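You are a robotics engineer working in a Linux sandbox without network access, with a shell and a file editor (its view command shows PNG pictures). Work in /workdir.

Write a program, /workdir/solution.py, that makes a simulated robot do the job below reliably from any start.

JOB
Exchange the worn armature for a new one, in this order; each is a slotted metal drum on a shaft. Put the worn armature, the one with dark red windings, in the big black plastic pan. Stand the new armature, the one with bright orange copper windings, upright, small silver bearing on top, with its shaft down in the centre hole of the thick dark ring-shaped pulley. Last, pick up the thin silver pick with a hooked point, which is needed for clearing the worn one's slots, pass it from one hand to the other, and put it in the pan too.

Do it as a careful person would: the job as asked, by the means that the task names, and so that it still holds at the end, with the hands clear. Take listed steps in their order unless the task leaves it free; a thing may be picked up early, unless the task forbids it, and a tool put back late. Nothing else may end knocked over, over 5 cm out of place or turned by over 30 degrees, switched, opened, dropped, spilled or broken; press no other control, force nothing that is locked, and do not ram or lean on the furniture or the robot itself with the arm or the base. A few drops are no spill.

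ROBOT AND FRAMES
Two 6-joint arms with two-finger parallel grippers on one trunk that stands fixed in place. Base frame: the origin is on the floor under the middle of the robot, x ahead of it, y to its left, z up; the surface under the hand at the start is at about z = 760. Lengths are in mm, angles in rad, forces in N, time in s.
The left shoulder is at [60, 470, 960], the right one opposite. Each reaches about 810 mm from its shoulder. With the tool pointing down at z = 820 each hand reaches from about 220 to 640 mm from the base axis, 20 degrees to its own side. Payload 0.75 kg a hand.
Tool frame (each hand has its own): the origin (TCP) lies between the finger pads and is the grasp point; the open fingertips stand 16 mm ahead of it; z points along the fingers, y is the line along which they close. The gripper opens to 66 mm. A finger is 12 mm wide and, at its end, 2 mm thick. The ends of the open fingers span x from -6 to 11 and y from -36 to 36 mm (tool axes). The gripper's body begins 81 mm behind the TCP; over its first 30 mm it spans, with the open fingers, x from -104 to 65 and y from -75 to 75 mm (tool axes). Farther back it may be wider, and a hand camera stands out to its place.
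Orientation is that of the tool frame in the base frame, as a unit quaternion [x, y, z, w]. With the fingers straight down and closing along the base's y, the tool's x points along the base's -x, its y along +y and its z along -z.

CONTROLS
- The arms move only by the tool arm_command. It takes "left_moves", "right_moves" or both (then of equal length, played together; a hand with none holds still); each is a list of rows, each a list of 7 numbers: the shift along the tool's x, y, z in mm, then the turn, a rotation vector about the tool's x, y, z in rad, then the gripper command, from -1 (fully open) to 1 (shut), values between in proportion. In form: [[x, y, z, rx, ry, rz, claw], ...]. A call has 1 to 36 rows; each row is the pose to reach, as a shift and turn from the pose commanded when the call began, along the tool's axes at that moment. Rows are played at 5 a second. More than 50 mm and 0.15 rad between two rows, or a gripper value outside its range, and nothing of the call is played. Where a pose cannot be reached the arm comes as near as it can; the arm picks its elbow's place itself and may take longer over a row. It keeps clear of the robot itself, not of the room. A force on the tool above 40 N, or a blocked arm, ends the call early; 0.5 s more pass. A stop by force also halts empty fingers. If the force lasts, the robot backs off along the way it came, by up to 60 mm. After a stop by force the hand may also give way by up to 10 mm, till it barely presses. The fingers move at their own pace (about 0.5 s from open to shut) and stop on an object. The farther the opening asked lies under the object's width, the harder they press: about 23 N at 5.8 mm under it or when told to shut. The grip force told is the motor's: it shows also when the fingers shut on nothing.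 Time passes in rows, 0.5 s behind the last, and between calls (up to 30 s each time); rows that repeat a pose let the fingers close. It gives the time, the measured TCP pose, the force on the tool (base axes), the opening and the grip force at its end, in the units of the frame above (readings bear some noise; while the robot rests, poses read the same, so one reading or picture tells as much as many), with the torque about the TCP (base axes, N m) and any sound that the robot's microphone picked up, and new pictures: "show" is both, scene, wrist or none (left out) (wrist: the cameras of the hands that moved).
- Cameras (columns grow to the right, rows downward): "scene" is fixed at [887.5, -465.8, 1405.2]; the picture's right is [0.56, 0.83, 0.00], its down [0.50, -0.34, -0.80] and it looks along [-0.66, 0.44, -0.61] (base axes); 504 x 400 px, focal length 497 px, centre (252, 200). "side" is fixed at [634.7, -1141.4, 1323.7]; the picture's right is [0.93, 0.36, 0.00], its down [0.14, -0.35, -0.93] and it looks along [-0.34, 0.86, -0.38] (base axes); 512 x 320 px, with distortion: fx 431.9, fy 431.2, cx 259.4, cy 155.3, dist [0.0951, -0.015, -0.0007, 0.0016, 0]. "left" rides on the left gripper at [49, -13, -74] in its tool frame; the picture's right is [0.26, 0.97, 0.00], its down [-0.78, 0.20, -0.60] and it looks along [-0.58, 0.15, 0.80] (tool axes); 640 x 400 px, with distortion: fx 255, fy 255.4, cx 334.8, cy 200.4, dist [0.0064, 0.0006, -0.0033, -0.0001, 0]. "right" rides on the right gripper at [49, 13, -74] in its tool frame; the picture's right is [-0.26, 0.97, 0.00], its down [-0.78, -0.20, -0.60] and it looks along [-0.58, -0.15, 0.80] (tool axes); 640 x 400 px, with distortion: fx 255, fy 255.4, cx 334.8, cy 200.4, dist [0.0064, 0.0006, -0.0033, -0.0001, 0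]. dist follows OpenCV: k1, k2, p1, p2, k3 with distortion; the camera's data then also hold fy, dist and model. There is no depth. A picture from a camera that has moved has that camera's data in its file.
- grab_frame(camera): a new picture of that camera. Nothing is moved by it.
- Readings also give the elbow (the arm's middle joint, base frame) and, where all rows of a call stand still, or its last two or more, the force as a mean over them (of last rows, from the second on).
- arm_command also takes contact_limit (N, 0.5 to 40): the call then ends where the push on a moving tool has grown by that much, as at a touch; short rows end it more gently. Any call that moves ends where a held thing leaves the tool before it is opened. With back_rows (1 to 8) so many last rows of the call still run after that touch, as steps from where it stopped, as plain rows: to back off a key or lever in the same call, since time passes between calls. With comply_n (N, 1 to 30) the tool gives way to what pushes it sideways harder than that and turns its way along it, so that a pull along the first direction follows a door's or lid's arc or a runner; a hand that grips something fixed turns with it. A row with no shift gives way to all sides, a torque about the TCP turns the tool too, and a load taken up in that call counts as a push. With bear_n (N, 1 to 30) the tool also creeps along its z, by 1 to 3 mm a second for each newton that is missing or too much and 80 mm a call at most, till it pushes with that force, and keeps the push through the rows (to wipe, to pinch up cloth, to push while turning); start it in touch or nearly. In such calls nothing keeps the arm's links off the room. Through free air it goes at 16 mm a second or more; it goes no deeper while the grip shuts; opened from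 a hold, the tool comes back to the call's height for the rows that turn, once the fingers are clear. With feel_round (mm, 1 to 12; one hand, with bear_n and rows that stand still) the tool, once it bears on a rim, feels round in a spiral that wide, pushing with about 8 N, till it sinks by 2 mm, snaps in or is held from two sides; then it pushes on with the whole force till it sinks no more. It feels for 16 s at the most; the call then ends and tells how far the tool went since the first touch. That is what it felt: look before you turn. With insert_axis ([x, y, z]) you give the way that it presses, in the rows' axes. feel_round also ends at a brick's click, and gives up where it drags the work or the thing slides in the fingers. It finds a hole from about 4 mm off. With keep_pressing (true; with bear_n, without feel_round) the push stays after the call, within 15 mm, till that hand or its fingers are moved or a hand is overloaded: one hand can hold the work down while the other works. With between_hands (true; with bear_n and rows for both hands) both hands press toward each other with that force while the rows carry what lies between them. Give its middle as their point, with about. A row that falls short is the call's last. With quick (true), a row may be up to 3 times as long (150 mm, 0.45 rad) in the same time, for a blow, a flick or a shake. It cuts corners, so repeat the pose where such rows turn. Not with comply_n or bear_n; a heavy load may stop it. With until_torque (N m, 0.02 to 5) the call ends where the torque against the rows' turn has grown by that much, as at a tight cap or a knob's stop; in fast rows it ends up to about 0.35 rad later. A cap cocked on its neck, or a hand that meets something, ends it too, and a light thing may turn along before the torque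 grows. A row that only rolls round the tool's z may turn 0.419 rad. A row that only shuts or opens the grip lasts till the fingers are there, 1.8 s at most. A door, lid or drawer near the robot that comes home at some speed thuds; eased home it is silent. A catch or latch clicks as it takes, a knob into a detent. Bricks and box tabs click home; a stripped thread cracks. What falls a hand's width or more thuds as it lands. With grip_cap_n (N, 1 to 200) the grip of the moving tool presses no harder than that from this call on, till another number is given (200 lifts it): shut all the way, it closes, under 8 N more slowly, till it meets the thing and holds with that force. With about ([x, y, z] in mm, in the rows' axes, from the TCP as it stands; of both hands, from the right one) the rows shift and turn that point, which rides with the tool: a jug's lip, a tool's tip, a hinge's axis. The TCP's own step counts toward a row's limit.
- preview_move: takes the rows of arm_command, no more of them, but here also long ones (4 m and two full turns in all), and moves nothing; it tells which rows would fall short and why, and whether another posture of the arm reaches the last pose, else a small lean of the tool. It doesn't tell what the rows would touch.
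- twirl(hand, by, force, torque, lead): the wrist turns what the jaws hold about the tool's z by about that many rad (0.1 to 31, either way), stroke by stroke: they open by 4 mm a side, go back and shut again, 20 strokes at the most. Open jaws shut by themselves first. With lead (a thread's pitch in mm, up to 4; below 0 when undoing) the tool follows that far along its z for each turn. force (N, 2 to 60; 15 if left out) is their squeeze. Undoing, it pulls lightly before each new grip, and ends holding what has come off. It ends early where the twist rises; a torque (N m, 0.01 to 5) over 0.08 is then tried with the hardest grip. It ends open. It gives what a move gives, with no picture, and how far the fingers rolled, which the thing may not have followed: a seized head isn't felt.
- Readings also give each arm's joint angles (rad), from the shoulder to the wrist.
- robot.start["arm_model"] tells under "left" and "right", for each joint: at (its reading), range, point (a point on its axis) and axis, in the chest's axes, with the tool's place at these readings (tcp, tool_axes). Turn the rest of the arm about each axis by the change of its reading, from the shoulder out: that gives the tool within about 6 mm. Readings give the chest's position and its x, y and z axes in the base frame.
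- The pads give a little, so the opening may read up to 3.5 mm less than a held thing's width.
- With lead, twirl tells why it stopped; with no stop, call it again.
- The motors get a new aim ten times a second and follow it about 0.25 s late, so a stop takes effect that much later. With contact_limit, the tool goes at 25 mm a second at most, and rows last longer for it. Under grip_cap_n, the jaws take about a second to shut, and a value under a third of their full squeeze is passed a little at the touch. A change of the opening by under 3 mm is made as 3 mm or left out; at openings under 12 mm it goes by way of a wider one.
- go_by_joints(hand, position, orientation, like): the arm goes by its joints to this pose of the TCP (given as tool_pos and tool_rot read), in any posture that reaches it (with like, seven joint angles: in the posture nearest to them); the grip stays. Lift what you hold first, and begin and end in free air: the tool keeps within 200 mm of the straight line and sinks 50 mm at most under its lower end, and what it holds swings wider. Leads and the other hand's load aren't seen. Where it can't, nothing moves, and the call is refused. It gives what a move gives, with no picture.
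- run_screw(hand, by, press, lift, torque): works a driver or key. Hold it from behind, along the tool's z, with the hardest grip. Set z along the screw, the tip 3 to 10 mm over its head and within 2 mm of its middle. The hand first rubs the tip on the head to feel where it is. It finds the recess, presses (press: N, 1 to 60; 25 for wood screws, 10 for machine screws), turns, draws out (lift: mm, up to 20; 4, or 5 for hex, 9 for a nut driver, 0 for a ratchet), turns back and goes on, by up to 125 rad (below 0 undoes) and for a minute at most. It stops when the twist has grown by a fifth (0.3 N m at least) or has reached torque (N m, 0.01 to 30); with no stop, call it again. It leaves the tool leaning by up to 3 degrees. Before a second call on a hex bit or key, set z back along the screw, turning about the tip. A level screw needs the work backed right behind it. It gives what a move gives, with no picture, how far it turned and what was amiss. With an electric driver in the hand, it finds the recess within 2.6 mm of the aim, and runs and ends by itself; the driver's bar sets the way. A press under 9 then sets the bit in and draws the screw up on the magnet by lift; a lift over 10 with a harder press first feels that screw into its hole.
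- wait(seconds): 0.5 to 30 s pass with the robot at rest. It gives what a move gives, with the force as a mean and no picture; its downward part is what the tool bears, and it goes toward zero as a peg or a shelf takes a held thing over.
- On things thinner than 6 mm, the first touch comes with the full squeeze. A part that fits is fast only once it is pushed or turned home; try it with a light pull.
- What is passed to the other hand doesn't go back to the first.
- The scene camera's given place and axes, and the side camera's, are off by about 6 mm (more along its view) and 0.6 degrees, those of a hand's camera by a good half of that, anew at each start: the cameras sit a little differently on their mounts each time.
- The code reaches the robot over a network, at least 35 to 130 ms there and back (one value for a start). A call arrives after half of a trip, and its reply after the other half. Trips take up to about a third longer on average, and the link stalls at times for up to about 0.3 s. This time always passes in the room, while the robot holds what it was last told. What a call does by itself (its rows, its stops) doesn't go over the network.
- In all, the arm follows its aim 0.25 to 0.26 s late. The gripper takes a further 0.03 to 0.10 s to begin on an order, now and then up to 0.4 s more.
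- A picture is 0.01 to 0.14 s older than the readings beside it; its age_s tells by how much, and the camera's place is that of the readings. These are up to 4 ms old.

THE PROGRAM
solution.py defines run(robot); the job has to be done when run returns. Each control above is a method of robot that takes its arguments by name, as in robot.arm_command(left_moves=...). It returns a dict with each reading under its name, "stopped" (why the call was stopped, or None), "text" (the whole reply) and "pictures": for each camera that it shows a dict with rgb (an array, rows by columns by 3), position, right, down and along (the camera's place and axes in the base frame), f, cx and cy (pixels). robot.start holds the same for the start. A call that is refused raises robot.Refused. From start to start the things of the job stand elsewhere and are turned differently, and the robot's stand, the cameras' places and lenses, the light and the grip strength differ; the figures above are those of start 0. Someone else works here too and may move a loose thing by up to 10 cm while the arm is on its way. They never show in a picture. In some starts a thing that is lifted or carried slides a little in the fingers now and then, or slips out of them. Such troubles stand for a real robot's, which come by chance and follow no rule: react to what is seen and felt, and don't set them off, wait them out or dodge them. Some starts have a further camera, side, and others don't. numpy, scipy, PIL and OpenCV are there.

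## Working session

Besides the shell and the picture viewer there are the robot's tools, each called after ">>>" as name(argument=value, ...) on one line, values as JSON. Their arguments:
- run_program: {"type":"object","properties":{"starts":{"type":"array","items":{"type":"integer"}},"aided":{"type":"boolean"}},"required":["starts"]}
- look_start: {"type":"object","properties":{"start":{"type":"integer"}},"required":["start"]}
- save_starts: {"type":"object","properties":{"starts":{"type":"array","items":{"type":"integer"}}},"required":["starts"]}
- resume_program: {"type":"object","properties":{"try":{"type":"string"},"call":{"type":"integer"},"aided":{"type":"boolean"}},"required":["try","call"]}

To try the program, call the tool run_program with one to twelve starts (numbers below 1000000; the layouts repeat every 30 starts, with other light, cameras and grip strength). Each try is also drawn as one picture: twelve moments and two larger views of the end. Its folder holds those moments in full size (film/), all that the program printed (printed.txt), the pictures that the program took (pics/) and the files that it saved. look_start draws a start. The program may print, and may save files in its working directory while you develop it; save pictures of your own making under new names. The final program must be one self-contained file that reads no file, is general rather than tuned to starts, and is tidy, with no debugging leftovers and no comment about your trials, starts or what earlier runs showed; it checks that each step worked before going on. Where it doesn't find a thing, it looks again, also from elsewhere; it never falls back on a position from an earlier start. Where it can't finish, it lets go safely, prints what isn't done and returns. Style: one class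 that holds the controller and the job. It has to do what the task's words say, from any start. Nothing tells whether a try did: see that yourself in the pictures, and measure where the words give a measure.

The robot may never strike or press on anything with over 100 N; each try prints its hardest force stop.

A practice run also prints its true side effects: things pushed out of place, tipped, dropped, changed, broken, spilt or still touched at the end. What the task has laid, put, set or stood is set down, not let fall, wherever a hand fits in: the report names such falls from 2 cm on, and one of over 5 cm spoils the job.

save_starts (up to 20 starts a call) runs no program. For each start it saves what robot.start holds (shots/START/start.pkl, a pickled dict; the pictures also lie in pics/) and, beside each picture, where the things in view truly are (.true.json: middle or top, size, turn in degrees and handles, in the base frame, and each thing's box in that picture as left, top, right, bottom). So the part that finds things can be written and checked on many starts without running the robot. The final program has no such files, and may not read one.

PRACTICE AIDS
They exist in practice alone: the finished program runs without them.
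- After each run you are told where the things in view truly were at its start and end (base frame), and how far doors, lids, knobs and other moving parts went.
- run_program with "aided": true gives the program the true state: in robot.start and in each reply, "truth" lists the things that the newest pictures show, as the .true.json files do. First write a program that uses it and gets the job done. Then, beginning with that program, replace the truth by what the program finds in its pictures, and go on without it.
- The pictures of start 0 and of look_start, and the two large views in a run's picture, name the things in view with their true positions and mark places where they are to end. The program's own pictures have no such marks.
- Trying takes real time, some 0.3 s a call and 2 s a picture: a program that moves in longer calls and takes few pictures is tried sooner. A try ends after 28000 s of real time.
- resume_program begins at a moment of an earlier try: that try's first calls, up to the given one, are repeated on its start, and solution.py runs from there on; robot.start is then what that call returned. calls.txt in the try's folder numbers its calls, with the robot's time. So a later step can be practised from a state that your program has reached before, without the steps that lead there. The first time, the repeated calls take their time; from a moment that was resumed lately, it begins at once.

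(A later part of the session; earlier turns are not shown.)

>>> run_program(starts=[0,1,2,4,5,6,7,8], aided=true)

```text
start 0: the program ran to its end; ended at 194 s after 105 calls; force stops 2, the hardest at 46 N; side effects: none; picture: runs/009_start0/film.png
truly, at the start (base frame, mm): armature middle [409.0, -88.0, 815.0], turned 0.0 degrees; drain pan middle [332.0, -273.0, 789.0], turned 74.0 degrees; new armature middle [329.0, 314.0, 815.0], turned -54.0 degrees; pulley bore top [420.0, 50.0, 763.0], turned -90.0 degrees; hook pick middle [310.0, -19.0, 764.0], turned 41.0 degrees; new armature bearing middle [329.0, 314.0, 859.0], turned to -0.0 degrees (shut 0.0, open 360.0); pulley middle [420.0, 50.0, 778.0], turned -90.0 degrees; pulley bearing middle [420.0, 50.0, 781.0], turned to -0.0 degrees (shut 0.0, open 360.0); armature bearing middle [409.0, -88.0, 859.0], turned to -0.0 degrees (shut 0.0, open 360.0); slot wedge middle [398.0, -55.0, 814.0], turned 0.0 degrees; scorched slot wedge middle [376.0, -77.0, 829.0], turned 0.0 degrees; slot wedge middle [389.0, -60.0, 814.0], turned 0.0 degrees; slot wedge middle [409.0, -54.0, 814.0], turned 0.0 degrees; scorched slot wedge middle [381.0, -108.0, 829.0], turned 0.0 degrees; slot wedge middle [381.0, -68.0, 814.0], turned 0.0 degrees; compressor shaft middle [576.0, 204.0, 878.0], turned to -0.0 degrees (shut 0.0, open 360.0)
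truly, at the end (base frame, mm): armature middle [335.0, -242.0, 801.0], turned -8.0 degrees; drain pan middle [335.0, -269.0, 789.0], turned 74.0 degrees; new armature middle [422.0, 49.0, 818.0], turned -74.0 degrees; pulley bore top [420.0, 50.0, 763.0], turned -90.0 degrees; hook pick middle [319.0, -332.0, 772.0], turned 150.0 degrees; slot wedge middle [331.0, -264.0, 828.0], turned -8.0 degrees; slot wedge middle [341.0, -266.0, 825.0], turned -8.0 degrees; slot wedge middle [321.0, -259.0, 828.0], turned -8.0 degrees; scorched slot wedge middle [318.0, -242.0, 834.0], turned -8.0 degrees; armature bearing middle [350.0, -210.0, 827.0], turned to 15.8 degrees (shut 0.0, open 360.0); compressor shaft middle [576.0, 204.0, 878.0], turned to -0.0 degrees (shut 0.0, open 360.0); compressor middle [580.0, 211.0, 820.0], turned -90.0 degrees; new armature bearing middle [422.0, 49.0, 862.0], turned to 0.0 degrees (shut 0.0, open 360.0); screwdriver middle [670.0, -201.0, 778.0], turned 17.0 degrees; pulley middle [420.0, 50.0, 778.0], turned -90.0 degrees; pulley bearing middle [420.0, 50.0, 781.0], turned to -0.0 degrees (shut 0.0, open 360.0)
truly, parts that move: new armature bearing turns from 0 (shut) to 360 (open) degrees: -0 at the start, -0 to -0 on the way, 0 at the end; pulley bearing turns from 0 (shut) to 360 (open) degrees: -0 at the start, -0 to -0 on the way, -0 at the end; armature bearing turns from 0 (shut) to 360 (open) degrees: -0 at the start, -0 to 15.8 on the way, 15.8 at the end; compressor shaft turns from 0 (shut) to 360 (open) degrees: -0 at the start, -0 to -0 on the way, -0 at the end; long nose pliers handle turns from 0 (shut) to 32 (open) degrees: 0 at the start, 0 to 0 on the way, 0 at the end
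worn True
new True
pick True

start 1: the program ran to its end; ended at 193 s after 101 calls; force stops 0; side effects: none; picture: runs/009_start1/film.png
truly, at the start (base frame, mm): armature middle [423.0, -33.0, 815.0], turned 0.0 degrees; drain pan middle [287.0, -233.0, 789.0], turned -100.0 degrees; new armature middle [357.0, 238.0, 815.0], turned -99.0 degrees; pulley bore top [420.0, 100.0, 763.0], turned -90.0 degrees; hook pick middle [295.0, -32.0, 764.0], turned -128.0 degrees; new armature bearing middle [357.0, 238.0, 859.0], turned to -0.0 degrees (shut 0.0, open 360.0); pulley middle [420.0, 100.0, 778.0], turned -90.0 degrees; pulley bearing middle [420.0, 100.0, 781.0], turned to -0.0 degrees (shut 0.0, open 360.0); compressor shaft middle [576.0, 254.0, 878.0], turned to -0.0 degrees (shut 0.0, open 360.0); armature bearing middle [423.0, -33.0, 859.0], turned to -0.0 degrees (shut 0.0, open 360.0); slot wedge middle [413.0, 0.0, 814.0], turned 0.0 degrees; slot wedge middle [423.0, 1.0, 814.0], turned 0.0 degrees; scorched slot wedge middle [395.0, -53.0, 829.0], turned 0.0 degrees; slot wedge middle [403.0, -5.0, 814.0], turned 0.0 degrees; scorched slot wedge middle [390.0, -22.0, 829.0], turned 0.0 degrees; slot wedge middle [395.0, -13.0, 814.0], turned 0.0 degrees
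truly, at the end (base frame, mm): armature middle [289.0, -212.0, 801.0], turned -20.0 degrees; drain pan middle [287.0, -234.0, 789.0], turned -100.0 degrees; new armature middle [422.0, 101.0, 818.0], turned -106.0 degrees; hook pick middle [275.0, -295.0, 768.0], turned -1.0 degrees; slot wedge middle [301.0, -241.0, 816.0], turned -20.0 degrees; armature bearing middle [314.0, -186.0, 828.0], turned to 0.0 degrees (shut 0.0, open 360.0); compressor shaft middle [576.0, 254.0, 878.0], turned to -0.0 degrees (shut 0.0, open 360.0); compressor middle [580.0, 261.0, 820.0], turned -90.0 degrees; new armature bearing middle [422.0, 101.0, 862.0], turned to 0.0 degrees (shut 0.0, open 360.0); pulley middle [420.0, 100.0, 778.0], turned -90.0 degrees; pulley bearing middle [420.0, 100.0, 781.0], turned to 0.0 degrees (shut 0.0, open 360.0); socket wrench middle [534.0, 150.0, 768.0], turned 4.0 degrees
truly, parts that move: new armature bearing turns from 0 (shut) to 360 (open) degrees: -0 at the start, -0 to -0 on the way, 0 at the end; pulley bearing turns from 0 (shut) to 360 (open) degrees: -0 at the start, -0 to -0 on the way, 0 at the end; compressor shaft turns from 0 (shut) to 360 (open) degrees: -0 at the start, -0 to -0 on the way, -0 at the end; armature bearing turns from 0 (shut) to 360 (open) degrees: -0 at the start, -0 to -0 on the way, 0 at the end; long nose pliers handle turns from 0 (shut) to 32 (open) degrees: 0 at the start, 0 to 0 on the way, 0 at the end
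worn True
new True
pick True

start 2: the program ran to its end; ended at 223 s after 113 calls; force stops 1, the hardest at 40 N; side effects: none; picture: runs/009_start2/film.png
truly, at the start (base frame, mm): armature middle [438.0, -172.0, 815.0], turned 28.0 degrees; drain pan middle [374.0, -364.0, 789.0], turned -12.0 degrees; new armature middle [337.0, 91.0, 815.0], turned 83.0 degrees; pulley bore top [470.0, -50.0, 763.0], turned -90.0 degrees; hook pick middle [331.0, -94.0, 764.0], turned -139.0 degrees; new armature bearing middle [337.0, 91.0, 859.0], turned to 0.0 degrees (shut 0.0, open 360.0); pulley middle [470.0, -50.0, 778.0], turned -90.0 degrees; pulley bearing middle [470.0, -50.0, 781.0], turned to -0.0 degrees (shut 0.0, open 360.0); armature bearing middle [438.0, -172.0, 859.0], turned to -0.0 degrees (shut 0.0, open 360.0); slot wedge middle [422.0, -141.0, 814.0], turned 28.0 degrees; slot wedge middle [432.0, -138.0, 814.0], turned 28.0 degrees; slot wedge middle [413.0, -148.0, 814.0], turned 28.0 degrees; slot wedge middle [407.0, -157.0, 814.0], turned 28.0 degrees; scorched slot wedge middle [404.0, -178.0, 829.0], turned 28.0 degrees; scorched slot wedge middle [423.0, -203.0, 829.0], turned 28.0 degrees; compressor shaft middle [626.0, 104.0, 878.0], turned to -0.0 degrees (shut 0.0, open 360.0)
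truly, at the end (base frame, mm): armature middle [349.0, -378.0, 801.0], turned 131.0 degrees; drain pan middle [378.0, -364.0, 789.0], turned -12.0 degrees; new armature middle [472.0, -50.0, 818.0], turned 56.0 degrees; pulley bore top [470.0, -50.0, 763.0], turned -90.0 degrees; hook pick middle [429.0, -394.0, 768.0], turned 90.0 degrees; scorched slot wedge middle [347.0, -392.0, 835.0], turned 131.0 degrees; slot wedge middle [364.0, -394.0, 828.0], turned 131.0 degrees; slot wedge middle [347.0, -405.0, 822.0], turned 131.0 degrees; scorched slot wedge middle [367.0, -368.0, 833.0], turned 131.0 degrees; slot wedge middle [338.0, -407.0, 815.0], turned 131.0 degrees; armature bearing middle [324.0, -353.0, 828.0], turned to -0.0 degrees (shut 0.0, open 360.0); new armature bearing middle [472.0, -50.0, 862.0], turned to 0.0 degrees (shut 0.0, open 360.0); screwdriver middle [720.0, -301.0, 778.0], turned 17.0 degrees
truly, parts that move: new armature bearing turns from 0 (shut) to 360 (open) degrees: 0 at the start, 0 to 0 on the way, 0 at the end; pulley bearing turns from 0 (shut) to 360 (open) degrees: -0 at the start, -0 to -0 on the way, 0 at the end; armature bearing turns from 0 (shut) to 360 (open) degrees: -0 at the start, -0 to -0 on the way, -0 at the end; compressor shaft turns from 0 (shut) to 360 (open) degrees: -0 at the start, -0 to -0 on the way, -0 at the end; long nose pliers handle turns from 0 (shut) to 32 (open) degrees: 0 at the start, 0 to 0 on the way, 0 at the end; puller tip slides from -50 (shut) to 20 (open) mm: -0 at the start, -0 to -0 on the way, -0 at the end
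worn True
new True
pick True

start 4: the program ran to its end; ended at 187 s after 101 calls; force stops 0; side effects: none; picture: runs/009_start4/film.png
truly, at the start (base frame, mm): armature middle [437.0, -55.0, 815.0], turned 2.0 degrees; drain pan middle [344.0, -217.0, 789.0], turned 16.0 degrees; new armature middle [361.0, 243.0, 815.0], turned 6.0 degrees; pulley bore top [420.0, 100.0, 763.0], turned -90.0 degrees; hook pick middle [250.0, 6.0, 764.0], turned -94.0 degrees; new armature bearing middle [361.0, 243.0, 859.0], turned to -0.0 degrees (shut 0.0, open 360.0); pulley middle [420.0, 100.0, 778.0], turned -90.0 degrees; pulley bearing middle [420.0, 100.0, 781.0], turned to -0.0 degrees (shut 0.0, open 360.0); armature bearing middle [437.0, -55.0, 859.0], turned to -0.0 degrees (shut 0.0, open 360.0); scorched slot wedge middle [410.0, -76.0, 829.0], turned 2.0 degrees; scorched slot wedge middle [404.0, -46.0, 829.0], turned 2.0 degrees; slot wedge middle [425.0, -23.0, 814.0], turned 2.0 degrees; slot wedge middle [416.0, -28.0, 814.0], turned 2.0 degrees; slot wedge middle [408.0, -36.0, 814.0], turned 2.0 degrees; compressor shaft middle [576.0, 254.0, 878.0], turned to -0.0 degrees (shut 0.0, open 360.0); socket wrench middle [534.0, 150.0, 768.0], turned 4.0 degrees
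truly, at the end (base frame, mm): armature middle [368.0, -214.0, 801.0], turned -19.0 degrees; drain pan middle [350.0, -216.0, 789.0], turned 16.0 degrees; new armature middle [422.0, 100.0, 818.0], turned 4.0 degrees; hook pick middle [292.0, -231.0, 768.0], turned 89.0 degrees; slot wedge middle [363.0, -237.0, 826.0], turned -19.0 degrees; slot wedge middle [371.0, -241.0, 822.0], turned -19.0 degrees; slot wedge middle [354.0, -230.0, 828.0], turned -19.0 degrees; scorched slot wedge middle [356.0, -214.0, 836.0], turned -19.0 degrees; scorched slot wedge middle [348.0, -188.0, 820.0], turned -19.0 degrees; armature bearing middle [394.0, -189.0, 828.0], turned to 0.0 degrees (shut 0.0, open 360.0); compressor shaft middle [576.0, 254.0, 878.0], turned to -0.0 degrees (shut 0.0, open 360.0); compressor middle [580.0, 261.0, 820.0], turned -90.0 degrees; new armature bearing middle [422.0, 100.0, 862.0], turned to 1.0 degrees (shut 0.0, open 360.0); pulley middle [420.0, 100.0, 778.0], turned -90.0 degrees; pulley bearing middle [420.0, 100.0, 781.0], turned to -0.0 degrees (shut 0.0, open 360.0); socket wrench middle [534.0, 150.0, 768.0], turned 4.0 degrees
truly, parts that move: new armature bearing turns from 0 (shut) to 360 (open) degrees: -0 at the start, -0 to 1 on the way, 1 at the end; pulley bearing turns from 0 (shut) to 360 (open) degrees: -0 at the start, -0 to -0 on the way, -0 at the end; armature bearing turns from 0 (shut) to 360 (open) degrees: -0 at the start, -0 to -0 on the way, 0 at the end; compressor shaft turns from 0 (shut) to 360 (open) degrees: -0 at the start, -0 to -0 on the way, -0 at the end; puller tip slides from -50 (shut) to 20 (open) mm: -0 at the start, -0 to -0 on the way, -0 at the end; long nose pliers handle turns from 0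 (shut) to 32 (open) degrees: 0 at the start, 0 to 0 on the way, 0 at the end
worn True
new True
pick True

start 5: the program ran to its end; ended at 206 s after 113 calls; force stops 0; side effects: none; picture: runs/009_start5/film.png
truly, at the start (base frame, mm): armature middle [428.0, -242.0, 815.0], turned -179.0 degrees; drain pan middle [339.0, -415.0, 789.0], turned -153.0 degrees; new armature middle [414.0, 25.0, 815.0], turned -8.0 degrees; pulley bore top [420.0, -100.0, 763.0], turned -90.0 degrees; hook pick middle [291.0, -86.0, 764.0], turned 153.0 degrees; new armature bearing middle [414.0, 25.0, 859.0], turned to 0.0 degrees (shut 0.0, open 360.0); pulley middle [420.0, -100.0, 778.0], turned -90.0 degrees; pulley bearing middle [420.0, -100.0, 781.0], turned to -0.0 degrees (shut 0.0, open 360.0); slot wedge middle [400.0, -222.0, 814.0], turned -179.0 degrees; armature bearing middle [428.0, -242.0, 859.0], turned to -0.0 degrees (shut 0.0, open 360.0); slot wedge middle [395.0, -232.0, 814.0], turned -179.0 degrees; scorched slot wedge middle [456.0, -221.0, 829.0], turned -179.0 degrees; compressor shaft middle [576.0, 54.0, 878.0], turned to -0.0 degrees (shut 0.0, open 360.0); scorched slot wedge middle [461.0, -252.0, 829.0], turned -179.0 degrees; socket wrench middle [534.0, -50.0, 768.0], turned 4.0 degrees; compressor middle [580.0, 61.0, 820.0], turned -90.0 degrees
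truly, at the end (base frame, mm): armature middle [296.0, -430.0, 801.0], turned 123.0 degrees; drain pan middle [338.0, -416.0, 789.0], turned -153.0 degrees; new armature middle [419.0, -101.0, 818.0], turned 16.0 degrees; pulley bore top [420.0, -100.0, 763.0], turned -90.0 degrees; hook pick middle [383.0, -386.0, 772.0], turned 135.0 degrees; armature bearing middle [330.0, -439.0, 828.0], turned to -0.0 degrees (shut 0.0, open 360.0); slot wedge middle [277.0, -419.0, 828.0], turned 123.0 degrees; slot wedge middle [274.0, -429.0, 828.0], turned 123.0 degrees; slot wedge middle [282.0, -409.0, 825.0], turned 123.0 degrees; slot wedge middle [273.0, -439.0, 825.0], turned 123.0 degrees; slot wedge middle [288.0, -402.0, 819.0], turned 123.0 degrees; scorched slot wedge middle [314.0, -461.0, 790.0], turned 123.0 degrees; scorched slot wedge middle [327.0, -434.0, 782.0], turned 123.0 degrees; new armature bearing middle [419.0, -101.0, 862.0], turned to -0.0 degrees (shut 0.0, open 360.0); screwdriver middle [670.0, -351.0, 778.0], turned 17.0 degrees; pulley middle [420.0, -100.0, 778.0], turned -90.0 degrees
truly, parts that move: new armature bearing turns from 0 (shut) to 360 (open) degrees: 0 at the start, 0 to 0 on the way, -0 at the end; pulley bearing turns from 0 (shut) to 360 (open) degrees: -0 at the start, -0 to -0 on the way, 0 at the end; armature bearing turns from 0 (shut) to 360 (open) degrees: -0 at the start, -0 to -0 on the way, -0 at the end; compressor shaft turns from 0 (shut) to 360 (open) degrees: -0 at the start, -0 to -0 on the way, -0 at the end; long nose pliers handle turns from 0 (shut) to 32 (open) degrees: 0 at the start, 0 to 0 on the way, 0 at the end; puller tip slides from -50 (shut) to 20 (open) mm: -0 at the start, -0 to -0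 on the way, -0 at the end
worn True
new True
pick True

start 6: the program ran to its end; ended at 202 s after 103 calls; force stops 1, the hardest at 40 N; side effects: none; picture: runs/009_start6/film.png
truly, at the start (base frame, mm): armature middle [409.0, -60.0, 815.0], turned -78.0 degrees; drain pan middle [424.0, -275.0, 789.0], turned 117.0 degrees; new armature middle [419.0, 224.0, 815.0], turned 125.0 degrees; pulley bore top [470.0, 50.0, 763.0], turned -90.0 degrees; hook pick middle [289.0, -85.0, 764.0], turned 156.0 degrees; armature bearing middle [409.0, -60.0, 859.0], turned to -0.0 degrees (shut 0.0, open 360.0); scorched slot wedge middle [383.0, -37.0, 829.0], turned -78.0 degrees; slot wedge middle [377.0, -46.0, 814.0], turned -78.0 degrees; new armature bearing middle [419.0, 224.0, 859.0], turned to 0.0 degrees (shut 0.0, open 360.0); scorched slot wedge middle [412.0, -26.0, 829.0], turned -78.0 degrees; pulley middle [470.0, 50.0, 778.0], turned -90.0 degrees; pulley bearing middle [470.0, 50.0, 781.0], turned to -0.0 degrees (shut 0.0, open 360.0); compressor shaft middle [626.0, 204.0, 878.0], turned to -0.0 degrees (shut 0.0, open 360.0); socket wrench middle [584.0, 100.0, 768.0], turned 4.0 degrees; compressor middle [630.0, 211.0, 820.0], turned -90.0 degrees
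truly, at the end (base frame, mm): armature middle [410.0, -259.0, 801.0], turned -27.0 degrees; drain pan middle [425.0, -275.0, 789.0], turned 117.0 degrees; new armature middle [472.0, 49.0, 818.0], turned 112.0 degrees; hook pick middle [447.0, -342.0, 771.0], turned -172.0 degrees; slot wedge middle [398.0, -279.0, 827.0], turned -27.0 degrees; slot wedge middle [408.0, -281.0, 828.0], turned -27.0 degrees; slot wedge middle [388.0, -276.0, 823.0], turned -27.0 degrees; slot wedge middle [381.0, -271.0, 817.0], turned -27.0 degrees; scorched slot wedge middle [376.0, -246.0, 809.0], turned -27.0 degrees; armature bearing middle [412.0, -224.0, 828.0], turned to 0.0 degrees (shut 0.0, open 360.0); scorched slot wedge middle [391.0, -230.0, 787.0], turned -27.0 degrees; compressor shaft middle [626.0, 204.0, 878.0], turned to -0.0 degrees (shut 0.0, open 360.0); compressor middle [630.0, 211.0, 820.0], turned -90.0 degrees; new armature bearing middle [472.0, 49.0, 862.0], turned to -0.0 degrees (shut 0.0, open 360.0); pulley middle [470.0, 50.0, 778.0], turned -90.0 degrees
truly, parts that move: armature bearing turns from 0 (shut) to 360 (open) degrees: -0 at the start, -0 to -0 on the way, 0 at the end; new armature bearing turns from 0 (shut) to 360 (open) degrees: 0 at the start, 0 to 0 on the way, -0 at the end; pulley bearing turns from 0 (shut) to 360 (open) degrees: -0 at the start, -0 to -0 on the way, -0 at the end; compressor shaft turns from 0 (shut) to 360 (open) degrees: -0 at the start, -0 to -0 on the way, -0 at the end; long nose pliers handle turns from 0 (shut) to 32 (open) degrees: 0 at the start, 0 to 0 on the way, 0 at the end
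worn True
new True
pick True

start 7: the program ran to its end; ended at 195 s after 101 calls; force stops 0; side effects: none; picture: runs/009_start7/film.png
truly, at the start (base frame, mm): armature middle [382.0, -10.0, 815.0], turned -101.0 degrees; drain pan middle [342.0, -192.0, 789.0], turned 23.0 degrees; new armature middle [435.0, 275.0, 815.0], turned -32.0 degrees; pulley bore top [420.0, 100.0, 763.0], turned -90.0 degrees; hook pick middle [265.0, 29.0, 764.0], turned -166.0 degrees; armature bearing middle [382.0, -10.0, 859.0], turned to -0.0 degrees (shut 0.0, open 360.0); slot wedge middle [357.0, -34.0, 814.0], turned -101.0 degrees; slot wedge middle [351.0, -25.0, 814.0], turned -101.0 degrees; scorched slot wedge middle [367.0, 21.0, 829.0], turned -101.0 degrees; scorched slot wedge middle [399.0, 20.0, 829.0], turned -101.0 degrees; new armature bearing middle [435.0, 275.0, 859.0], turned to -0.0 degrees (shut 0.0, open 360.0); pulley middle [420.0, 100.0, 778.0], turned -90.0 degrees; pulley bearing middle [420.0, 100.0, 781.0], turned to -0.0 degrees (shut 0.0, open 360.0); compressor shaft middle [576.0, 254.0, 878.0], turned to -0.0 degrees (shut 0.0, open 360.0); extension bar middle [614.0, -6.0, 770.0], turned -164.0 degrees; screwdriver middle [670.0, -151.0, 778.0], turned 17.0 degrees
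truly, at the end (base frame, mm): armature middle [364.0, -191.0, 801.0], turned -94.0 degrees; drain pan middle [342.0, -192.0, 789.0], turned 23.0 degrees; new armature middle [418.0, 104.0, 818.0], turned -50.0 degrees; hook pick middle [287.0, -217.0, 772.0], turned 105.0 degrees; slot wedge middle [362.0, -215.0, 825.0], turned -94.0 degrees; slot wedge middle [353.0, -210.0, 828.0], turned -94.0 degrees; slot wedge middle [371.0, -219.0, 820.0], turned -94.0 degrees; slot wedge middle [346.0, -202.0, 828.0], turned -94.0 degrees; slot wedge middle [340.0, -193.0, 825.0], turned -94.0 degrees; armature bearing middle [389.0, -165.0, 827.0], turned to -0.0 degrees (shut 0.0, open 360.0); compressor shaft middle [576.0, 254.0, 878.0], turned to -0.0 degrees (shut 0.0, open 360.0); new armature bearing middle [418.0, 104.0, 862.0], turned to -0.0 degrees (shut 0.0, open 360.0); compressor middle [580.0, 261.0, 820.0], turned -90.0 degrees; pulley middle [420.0, 100.0, 778.0], turned -90.0 degrees; pulley bearing middle [420.0, 100.0, 781.0], turned to -0.0 degrees (shut 0.0, open 360.0); socket wrench middle [534.0, 150.0, 768.0], turned 4.0 degrees
truly, parts that move: armature bearing turns from 0 (shut) to 360 (open) degrees: -0 at the start, -0 to -0 on the way, -0 at the end; new armature bearing turns from 0 (shut) to 360 (open) degrees: -0 at the start, -0 to -0 on the way, -0 at the end; pulley bearing turns from 0 (shut) to 360 (open) degrees: -0 at the start, -0 to -0 on the way, -0 at the end; compressor shaft turns from 0 (shut) to 360 (open) degrees: -0 at the start, -0 to -0 on the way, -0 at the end
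worn True
new True
pick True

start 8: the program ran to its end; ended at 243 s after 130 calls; force stops 1, the hardest at 40 N; side effects: none; picture: runs/009_start8/film.png
truly, at the start (base frame, mm): armature middle [510.0, -165.0, 815.0], turned 4.0 degrees; drain pan middle [469.0, -396.0, 789.0], turned 91.0 degrees; new armature middle [393.0, 147.0, 815.0], turned 131.0 degrees; pulley bore top [470.0, -50.0, 763.0], turned -90.0 degrees; hook pick middle [327.0, -40.0, 764.0], turned -19.0 degrees; new armature bearing middle [393.0, 147.0, 859.0], turned to -0.0 degrees (shut 0.0, open 360.0); pulley middle [470.0, -50.0, 778.0], turned -90.0 degrees; pulley bearing middle [470.0, -50.0, 781.0], turned to -0.0 degrees (shut 0.0, open 360.0); armature bearing middle [510.0, -165.0, 859.0], turned to -0.0 degrees (shut 0.0, open 360.0); scorched slot wedge middle [484.0, -187.0, 829.0], turned 4.0 degrees; compressor shaft middle [626.0, 104.0, 878.0], turned to -0.0 degrees (shut 0.0, open 360.0); scorched slot wedge middle [476.0, -157.0, 829.0], turned 4.0 degrees; slot wedge middle [488.0, -139.0, 814.0], turned 4.0 degrees; slot wedge middle [481.0, -147.0, 814.0], turned 4.0 degrees; socket wrench middle [584.0, 0.0, 768.0], turned 4.0 degrees; compressor middle [630.0, 111.0, 820.0], turned -90.0 degrees
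truly, at the end (base frame, mm): armature middle [475.0, -376.0, 801.0], turned 58.0 degrees; drain pan middle [471.0, -396.0, 789.0], turned 91.0 degrees; new armature middle [471.0, -51.0, 818.0], turned 157.0 degrees; pulley bore top [470.0, -50.0, 763.0], turned -90.0 degrees; hook pick middle [444.0, -449.0, 768.0], turned 75.0 degrees; armature bearing middle [470.0, -341.0, 827.0], turned to 0.1 degrees (shut 0.0, open 360.0); new armature bearing middle [471.0, -51.0, 862.0], turned to 0.0 degrees (shut 0.0, open 360.0); screwdriver middle [720.0, -301.0, 778.0], turned 17.0 degrees
truly, parts that move: new armature bearing turns from 0 (shut) to 360 (open) degrees: -0 at the start, -0 to -0 on the way, 0 at the end; pulley bearing turns from 0 (shut) to 360 (open) degrees: -0 at the start, -0 to -0 on the way, -0 at the end; armature bearing turns from 0 (shut) to 360 (open) degrees: -0 at the start, -0 to 0.2 on the way, 0.1 at the end; compressor shaft turns from 0 (shut) to 360 (open) degrees: -0 at the start, -0 to -0 on the way, -0 at the end; long nose pliers handle turns from 0 (shut) to 32 (open) degrees: 0 at the start, 0 to 0 on the way, 0 at the end; puller tip slides from -50 (shut) to 20 (open) mm: -0 at the start, -0 to -0 on the way, -0 at the end
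worn True
new True
pick True
```

```bash
cd /workdir/dev; cat > dig.py <<'E'
import sys,glob,re
import numpy as np
for run in sorted(glob.glob('/workdir/runs/'+sys.argv[1]+'*'),key=lambda r:(r.split('/')[-1][:3],int(r.split('start')[1]))):
    try: L=open(run+'/trace.txt').read().split('\n')
    except FileNotFoundError: continue
    print('==',run.split('/')[-1]); ctx=''; last={}
    for l in L:
        if '>>' in l: ctx=l.split('>>')[1].strip()
        show='STOP' in l or 'False' in l or 'Error' in l or 'Unfinished' in l or 'NOTE' in l
        m=re.search(r'spot#\d+ (\w) (\w+) True \[(.*?)\].*true \[(.*?)\] tilt (\d+)',l)
        if m:
            e,t=np.array(m[3].split(),float),np.array(m[4].split(),float)
            if m[2] in last and np.linalg.norm(last[m[2]]-t)>12 and 'locate' not in ctx: show=True; l+=' MOVED'
            last[m[2]]=t
            if m[2]!='pick' and np.linalg.norm((e-t)[:2])>12 and int(l[1:].split()[0])>12: show=True
        m=re.search(r'HELD#\d+ True neck \[(.*?)\].* s(\S+)>(\S+)',l)
        if m and float(m[2])<0.46: show=True
        if show: print('  ',ctx[:18].ljust(18),re.sub(r'\s+',' ',l.split(' off [')[0])[:190])
E
python dig.py 009
```

```text
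== 009_start0
   survey left new    [40 t78] spot#15 l new False [323.4 319.1 814.7] tilt 0 az 0 (-) true [329 314 815] tilt 0 yaw -54.0
== 009_start1
   locate right worn  [15 t36] spot#7 r worn True [436.4 -31.6 815. ] tilt 0 az 0 (s0.65 w0.91) true [423 -33 815] tilt 0 yaw 0.0
== 009_start2
   locate right worn  [15 t34] spot#7 r worn True [ 449. -179.1 815. ] tilt 0 az 0 (s0.63 w0.88) true [ 438 -172 815] tilt 0 yaw 28.0
   survey left new    [42 t88] spot#15 l new False [333.6 95.6 815. ] tilt 0 az 0 (-) (-) true [337 91 815] tilt 0 yaw 83.0
   survey left new    [44 t93] spot#17 l new True [350.2 99.4 815. ] tilt 0 az 0 (s0.65 w0.92) true [337 91 815] tilt 0 yaw 83.0
   carry left         [62 t118] HELD#24 True neck [ 5.4 -0.1 13.5] pitch 29 roll -0.0 c [473.4 -45.3 876.2] tilt 0 s0.45>0.46 true [469 -48 876] tilt 1 yaw 57.0
   pass_pick          [87 t160] move l [333 73 907] err [ -31.6 -164.3 49.8] 144.8 F [-14 29 -7] gap 7.70 STOP stopped in row 13 (left hand): the force on the tool passed its limit at 40 N (the readings are from 
== 009_start4
== 009_start5
   locate right worn  [19 t36] spot#9 r worn True [ 436.5 -233.2 815. ] tilt 0 az 0 (s0.49 w0.80) (s0.49 w0.81) true [ 428 -242 815] tilt 0 yaw -179.0
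   locate right worn  [27 t47] HELD#11 True neck [ 3.7 -0.1 13.1] pitch 5 roll 0.1 c [ 433.8 -231.5 841.1] tilt 0 s0.42>0.47 true [ 428 -240 841] tilt 1 yaw -179.0
   locate left new    [61 t106] HELD#23 True neck [ 2.1 -0. 14.5] pitch 36 roll 0.0 c [426.5 28.3 841. ] tilt 2 s0.44>0.51 true [417 26 841] tilt 1 yaw -8.0
== 009_start6
   survey left new    [41 t87] spot#15 l new True [425.8 243.6 815. ] tilt 0 az 0 (s0.64 w0.82) true [419 224 815] tilt 0 yaw 125.0
   survey left new    [43 t91] spot#16 l pulley True [469.5 63.9 790. ] tilt 0 az 0 (s0.81 w1.23) true [470 50 778] tilt 0 yaw -90.0
   survey left new    [43 t91] spot#17 l new True [415.9 239.4 815. ] tilt 0 az 0 (s0.70 w1.05) true [419 224 815] tilt 0 yaw 125.0
   locate left pulley [45 t94] spot#18 l pulley True [469.1 64.1 790. ] tilt 0 az 0 (s0.76 w1.14) true [470 50 778] tilt 0 yaw -90.0
   locate left new    [47 t96] spot#19 l new True [413.6 238.2 815. ] tilt 0 az 0 (s0.64 w0.88) true [419 224 815] tilt 0 yaw 125.0
   locate left new    [49 t99] spot#20 l new True [413.2 237.2 815. ] tilt 0 az 0 (s0.61 w0.88) true [419 224 815] tilt 0 yaw 125.0
   locate left new    [51 t101] spot#21 l new True [412.9 236.3 815. ] tilt 0 az 0 (s0.58 w0.91) true [419 224 815] tilt 0 yaw 125.0
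   locate left new    [53 t103] spot#22 l new True [412.8 235.7 815. ] tilt 0 az 0 (s0.43 w0.75) (s0.53 w0.87) true [419 224 815] tilt 0 yaw 125.0
   locate left new    [73 t132] spot#26 l new True [471. 64.4 819. ] tilt 0 az 0 (s0.56 w0.78) (s0.61 w0.85) true [472 49 818] tilt 0 yaw 112.0
== 009_start7
== 009_start8
   carry right        [32 t56] move r [ 471 -374 941] err [ 38.1 220.1 17.5] 71.9 F [1 1 0] gap 0.00 STOP stopped in row 6 (right hand): the held thing left the tool; the commanded pose is now the measured one
   carry right        [32 t56] << carry False
   carry right        [32 t56] << bin_worn False
   carry right        [49 t84] HELD#18 True neck [ 4.2 0.1 14.5] pitch 1 roll 0.3 c [ 477.2 -385.1 900.2] tilt 12 s0.45>0.54 true [ 480 -392 899] tilt 11 yaw 79.0
   survey left new    [63 t116] spot#21 l new False [367.7 166.9 815. ] tilt 0 az 0 (-) (-) true [393 147 815] tilt 0 yaw 131.0
   survey left new    [65 t120] spot#23 l new True [405.7 152.1 815. ] tilt 0 az 0 (s0.69 w1.04) true [393 147 815] tilt 0 yaw 131.0
```

```bash
cd /workdir/dev; sed -n '/^\[25 /,/^\[56 /p' ../runs/009_start8/trace.txt | cut -c1-175 | sed 's/ off \[.*//' ; grep -n -i "stop" ../runs/009_start0/calls.txt ../runs/009_start6/calls.txt ../runs/009_start8/calls.txt ../runs/009_start2/calls.txt | cut -c1-300; head -3 ../runs/009_start0/calls.txt | cut -c1-300
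```

```text
[25 t46]  move r [ 508 -157  861] err [-0.8 -0.2 -4.5] 0.5 F [19 14 -3] gap 44.00 
[26 t47]  move r [ 508 -157  861] err [-0.2 -1.1 -1.5] 0.3 F [21 14 -2] gap 44.00 
[27 t47] spot#10 r worn True [ 505.9 -158.1  815. ] tilt 0 az 0 (s0.49 w0.80) true [ 510 -165  815] tilt 0 yaw 4.0
[28 t49]  move r [ 507 -157  861] err [ 0.  -1.2 -0.6] 0.2 F [19 13 -3] gap 44.00 
[29 t51]  grip r [36 30 26  0  0]  gap 26.30 32.30 
[30 t53]  move r [ 506 -158  891] err [ 0.4  0.9 -7.8] 0.7 F [  0   0 -13] gap 26.30 
[31 t53] HELD#11 True neck [ 3.  -0.  12.3] pitch 5 roll -0.1 c [ 505.6 -158.3  838.9] tilt 0 s0.55>0.55 true [ 510 -165  838] tilt 1 yaw 4.0
[31 t53] << take_armature True
[31 t53] >> carry right
[32 t56]  move r [ 471 -374  941] err [ 38.1 220.1  17.5] 71.9 F [1 1 0] gap 0.00 STOP stopped in row 6 (right hand): the held thing left the tool; the commanded pose is now t
[32 t56] << carry False
[32 t56] << bin_worn False
[32 t56] >> bin_worn
[32 t56] >> locate right pan
[33 t60]  move r [ 447 -388 1080] err [ 0.3 -0.1  1.5] 0.9 F [ 4  2 -5] gap 0.00 
[34 t60] spot#12 r pan True [ 469.7 -392.6  815. ] tilt 0 az 93 (s0.66 w1.10) true [ 469 -396  789] tilt 0 yaw 91.0
[34 t60] >> take_armature right worn
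[34 t60] >> locate right worn
[35 t63]  move r [ 476 -167 1078] err [-0.1 -1.4  4.4] 0.8 F [-17 -14 -12] gap 0.00 
[36 t63] spot#13 r worn True [ 507.1 -157.1  815. ] tilt 0 az 0 (-) (s0.69 w0.91) true [ 513 -163  815] tilt 0 yaw 10.0
[37 t66]  move r [ 501 -160  940] err [-0.3  0.7 -3.3] 0.4 F [0 1 5] gap 43.70 
[38 t66] spot#14 r worn True [ 508.7 -155.3  815. ] tilt 0 az 0 (s0.59 w0.86) true [ 513 -163  815] tilt 0 yaw 10.0
[39 t68]  move r [ 507 -156  896] err [-0.2 -0.7  1.6] 0.3 F [3 4 6] gap 43.70 
[40 t68] spot#15 r worn True [ 509.5 -155.1  815. ] tilt 0 az 0 (s0.51 w0.80) true [ 513 -163  815] tilt 0 yaw 10.0
[41 t70]  move r [ 510 -154  861] err [-0.4 -1.2 -1.9] 0.2 F [5 2 6] gap 43.70 
[42 t71]  move r [ 510 -154  861] err [ 1.1 -0.1 -0.1] 0.2 F [-3 -1 -6] gap 43.70 
[43 t71] spot#16 r worn True [ 508.8 -155.1  815. ] tilt 0 az 0 (s0.49 w0.81) true [ 513 -163  815] tilt 0 yaw 10.0
[44 t72]  move r [ 510 -154  861] err [ 0.5  1.3 -0.4] 0.1 F [18 12  0] gap 43.70 
[45 t74]  grip r [36 30 26  0  0]  gap 25.90 32.20 
[46 t76]  move r [ 510 -153  891] err [ 1.3  1.3 -4.9] 0.3 F [  2   3 -13] gap 25.90 
[47 t76] HELD#17 True neck [ 4.3 -0.1 12.5] pitch 5 roll 0.3 c [ 509.5 -154.   841.5] tilt 1 s0.52>0.52 true [ 514 -162  841] tilt 0 yaw 10.0
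[47 t76] << take_armature True
[47 t76] >> carry right
[48 t84]  move r [ 471 -374  941] err [2.  2.  3.9] 1.4 F [0 0 2] gap 25.90 
[48 t84] << carry True
[49 t84] HELD#18 True neck [ 4.2  0.1 14.5] pitch 1 roll 0.3 c [ 477.2 -385.1  900.2] tilt 12 s0.45>0.54 true [ 480 -392  899] tilt 11 yaw 79.0
[50 t87]  move r [ 470 -373  942] err [ 1.4 -0.9  0.9] 0.5 F [-2 -1 -2] gap 25.90 
[50 t87] >> touch_down right
[51 t89]  move r [ 470 -373  870] err [1.6 1.5 1.5] 0.6 F [2 1 1] gap 25.90 
[52 t90]  move r [ 470 -373  870] err [-0.9  1.1 -1.6] 0.5 F [0 0 0] gap 25.90 
[53 t91]  move r [ 470 -373  870] err [1.5 1.4 1.2] 0.5 F [  0   0 -14] gap 25.90 
[54 t92]  move r [ 470 -373  870] err [2.4 0.8 1. ] 0.6 F [18  7 -7] gap 25.90 
[55 t94]  move r [ 470 -373  853] err [4.4 2.2 9.9] 2.0 F [-4  0  8] gap 25.90 
[56 t97]  move r [ 459 -329  827] err [4.2 0.9 3.8] 1.0 F [-11  -5  10] gap 25.90 
1 0.1 s grab_frame
2 7.2 s arm_command
3 7.3 s grab_frame
```

View /workdir/runs/009_start8/film.png

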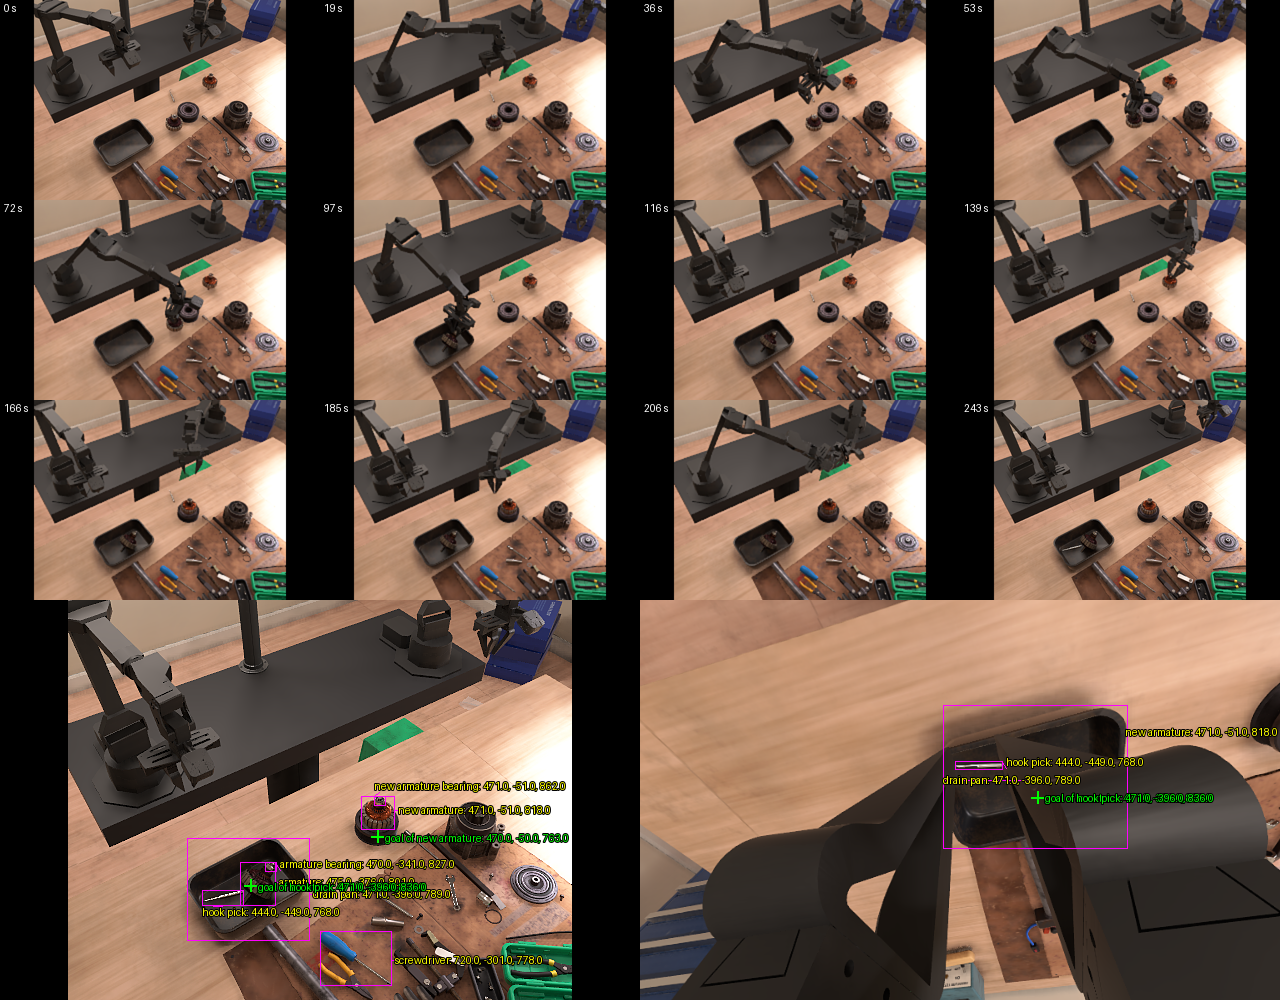

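```bash
cd /workdir/dev; grep -n -B3 -A3 "stopped in\|force on" ../runs/009_start0/trace.txt ../runs/009_start6/trace.txt ../runs/009_start8/trace.txt -h | cut -c1-330 | grep -v "spot#"; sed -n '/pass_pick/,/lay_pick/p' ../runs/009_start2/trace.txt | cut -c1-400; grep -h "grip" ../runs/009*/trace.txt | grep " 0  0\]" | awk '{print $NF, $(NF-1)}' | tr '\n' ';'
```

```text
112-[82 t139] >> touch_down left
113-[83 t141]  move l [311 -22 784] err [ 0.6  0.6 -0.6] 0.5 F [-3  5  3] gap 26.10 
114-[84 t142]  move l [311 -22 770] err [ 1.1 -0.6  8.4] 0.4 F [ 2 -2 19] gap 24.80 
115:[85 t144]  grip l [16  9  0  0]  gap 16.20 0.10 stopped in row 2 (left hand): the force on the tool passed its limit at 40 N (the readings are from after the stop); the commanded pose is now the measured one
116-[86 t146]  move l [312 -22 828] err [ 0.5  0.3 -5.9] 0.9 F [ 0  1 -8] gap 7.80 
117-[86 t146] << take_pick True
118-[86 t146] >> pass_pick
--
134-[101 t185]  move r [ 286 -318  787] err [ 0.2  1.3 -0.5] 0.6 F [0 1 4] gap 8.10 
135-[102 t187]  move r [ 286 -318  774] err [0.2 0.1 5.7] 0.7 F [-6 -2 37] gap 7.90 
136-[102 t187] >> let_go right
137:[103 t188]  grip r [10 18 18]  gap 11.70 1.20 stopped in row 2 (right hand): the force on the tool passed its limit at 46 N (the readings are from after the stop); the commanded pose is now the measured one
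138-[104 t190]  move r [ 287 -317  840] err [-0.3 -1.  -0.3] 0.3 F [ -1   0 -11] gap 17.60 
139-[104 t190] << lay_pick True
140-[105 t194]  move r [ 320 -430 1000] err [ 0.2 -0.7  0.5] 0.4 F [ 1  2 -7] gap 17.60 
--
111-[81 t144] >> touch_down left
112-[82 t146]  move l [292 -72 785] err [-0.  -1.3  0.8] 0.4 F [-9 20  3] gap 26.40 
113-[83 t148]  move l [292 -72 771] err [ 1.1 -1.6 10.1] 0.6 F [-12  24  15] gap 27.00 
114:[84 t149]  grip l [16  9  0  0]  gap 19.80 0.00 stopped in row 1 (left hand): the force on the tool passed its limit at 40 N (the readings are from after the stop); the commanded pose is now the measured one
115-[85 t151]  move l [286 -66 830] err [ 0.2  2.6 -5.3] 0.6 F [  9 -21  -5] gap 7.60 
116-[85 t151] << take_pick True
117-[85 t151] >> pass_pick
--
37-[31 t53] HELD#11 True neck [ 3.  -0.  12.3] pitch 5 roll -0.1 c [ 505.6 -158.3  838.9] tilt 0 s0.55>0.55 true [ 510 -165  838] tilt 1 yaw 4.0
38-[31 t53] << take_armature True
39-[31 t53] >> carry right
40:[32 t56]  move r [ 471 -374  941] err [ 38.1 220.1  17.5] 71.9 F [1 1 0] gap 0.00 STOP stopped in row 6 (right hand): the held thing left the tool; the commanded pose is now the measured one
41-[32 t56] << carry False
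42-[32 t56] << bin_worn False
43-[32 t56] >> bin_worn
--
141-[103 t179]  move l [369 -56 785] err [2.3 0.3 1.9] 0.4 F [  7 -15  -2] gap 26.30 
142-[104 t180]  move l [369 -56 785] err [ 0.3 -1.  -0.5] 0.4 F [ 2 -3  4] gap 26.30 
143-[105 t182]  move l [369 -56 771] err [ 2.5 -0.   7.8] 0.9 F [ 1 -4 14] gap 27.00 
144:[106 t183]  grip l [16  9  0  0]  gap 16.30 0.10 stopped in row 1 (left hand): the force on the tool passed its limit at 40 N (the readings are from after the stop); the commanded pose is now the measured one
145-[107 t185]  move l [359 -47 826] err [-0.4  1.3 -4.5] 0.7 F [ 12 -24  -6] gap 7.80 
146-[107 t185] << take_pick True
147-[107 t185] >> pass_pick
[86 t157] >> pass_pick
[87 t160]  move l [333  73 907] err [ -31.6 -164.3   49.8] 144.8 F [-14  29  -7] gap 7.70 STOP stopped in row 13 (left hand): the force on the tool passed its limit at 40 N (the readings are from after the stop); the commanded pose is now the measured one
[89 t172]  move l [333  73 907] err [-1.3 -1.1 -3.4] 0.5 F [10 -7 -9] gap 7.70 
[90 t173]  move l [333  73 907] err [-1.5 -0.3  0.8] 0.8 F [ -1   0 -10] gap 7.70 
[91 t179]  move r [307  10 959] err [ 1.   0.3 -2.6] 2.4 F [2 3 6] gap 30.00 
[92 t181]  move r [306  36 928] err [ 4.   1.2 -2.8] 2.0 F [ -7 -13   1] gap 30.00 
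[93 t182]  move r [306  36 928] err [-0.7  2.3 -2.6] 2.7 F [ 6 10 -1] gap 30.00 
[94 t183]  move r [306  36 928] err [-0.2 -0.4 -5.7] 2.3 F [ 9 15 -3] gap 30.00 
[95 t184]  move r [306  36 928] err [-0.3 -1.2 -1.5] 2.3 F [11 16 -1] gap 30.00 
[97 t186]  move r [306  55 905] err [ 2.2  1.  -2.9] 2.2 F [ -8 -17   3] gap 30.00 
[98 t187]  move r [306  55 905] err [ 0.9  2.8 -1.4] 2.7 F [ 7 10  0] gap 30.00 
[99 t188]  move r [306  55 905] err [ 0.3 -1.4 -7.1] 2.1 F [10 16 -2] gap 30.20 
[100 t189]  move r [306  55 905] err [1.4 1.4 1.5] 2.3 F [-1  0 -8] gap 30.00 
[102 t190]  grip r [18  9  0  0]  gap 5.80 32.90 
[102 t190] >> let_go left
[103 t192]  grip l [10 26 26]  gap 26.40 0.20 
[104 t194]  move l [323 125 936] err [-1.3 -1.3 -2.4] 0.4 F [ 9 -9 -7] gap 26.40 
[105 t200]  move l [ 320  430 1000] err [0.4 3.7 0.9] 1.6 F [ 5  0 -5] gap 26.40 
[105 t200] << pass_pick True
[105 t200] >> lay_pick right
22.70 26.20;23.00 26.10;one measured;23.00 8.10;21.60 26.20;21.70 26.70;22.90 7.80;21.20 8.10;32.40 26.40;31.70 26.20;33.00 7.70;32.90 5.80;21.90 26.40;21.30 26.40;22.10 7.80;22.30 5.40;32.20 26.00;32.50 26.30;33.30 7.80;33.10 7.00;32.10 26.10;32.00 26.20;one measured;33.10 7.80;28.50 25.90;28.20 26.20;28.70 7.70;29.20 6.20;32.30 26.30;32.20 25.90;32.30 26.30;one measured;24.80 8.50;
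```

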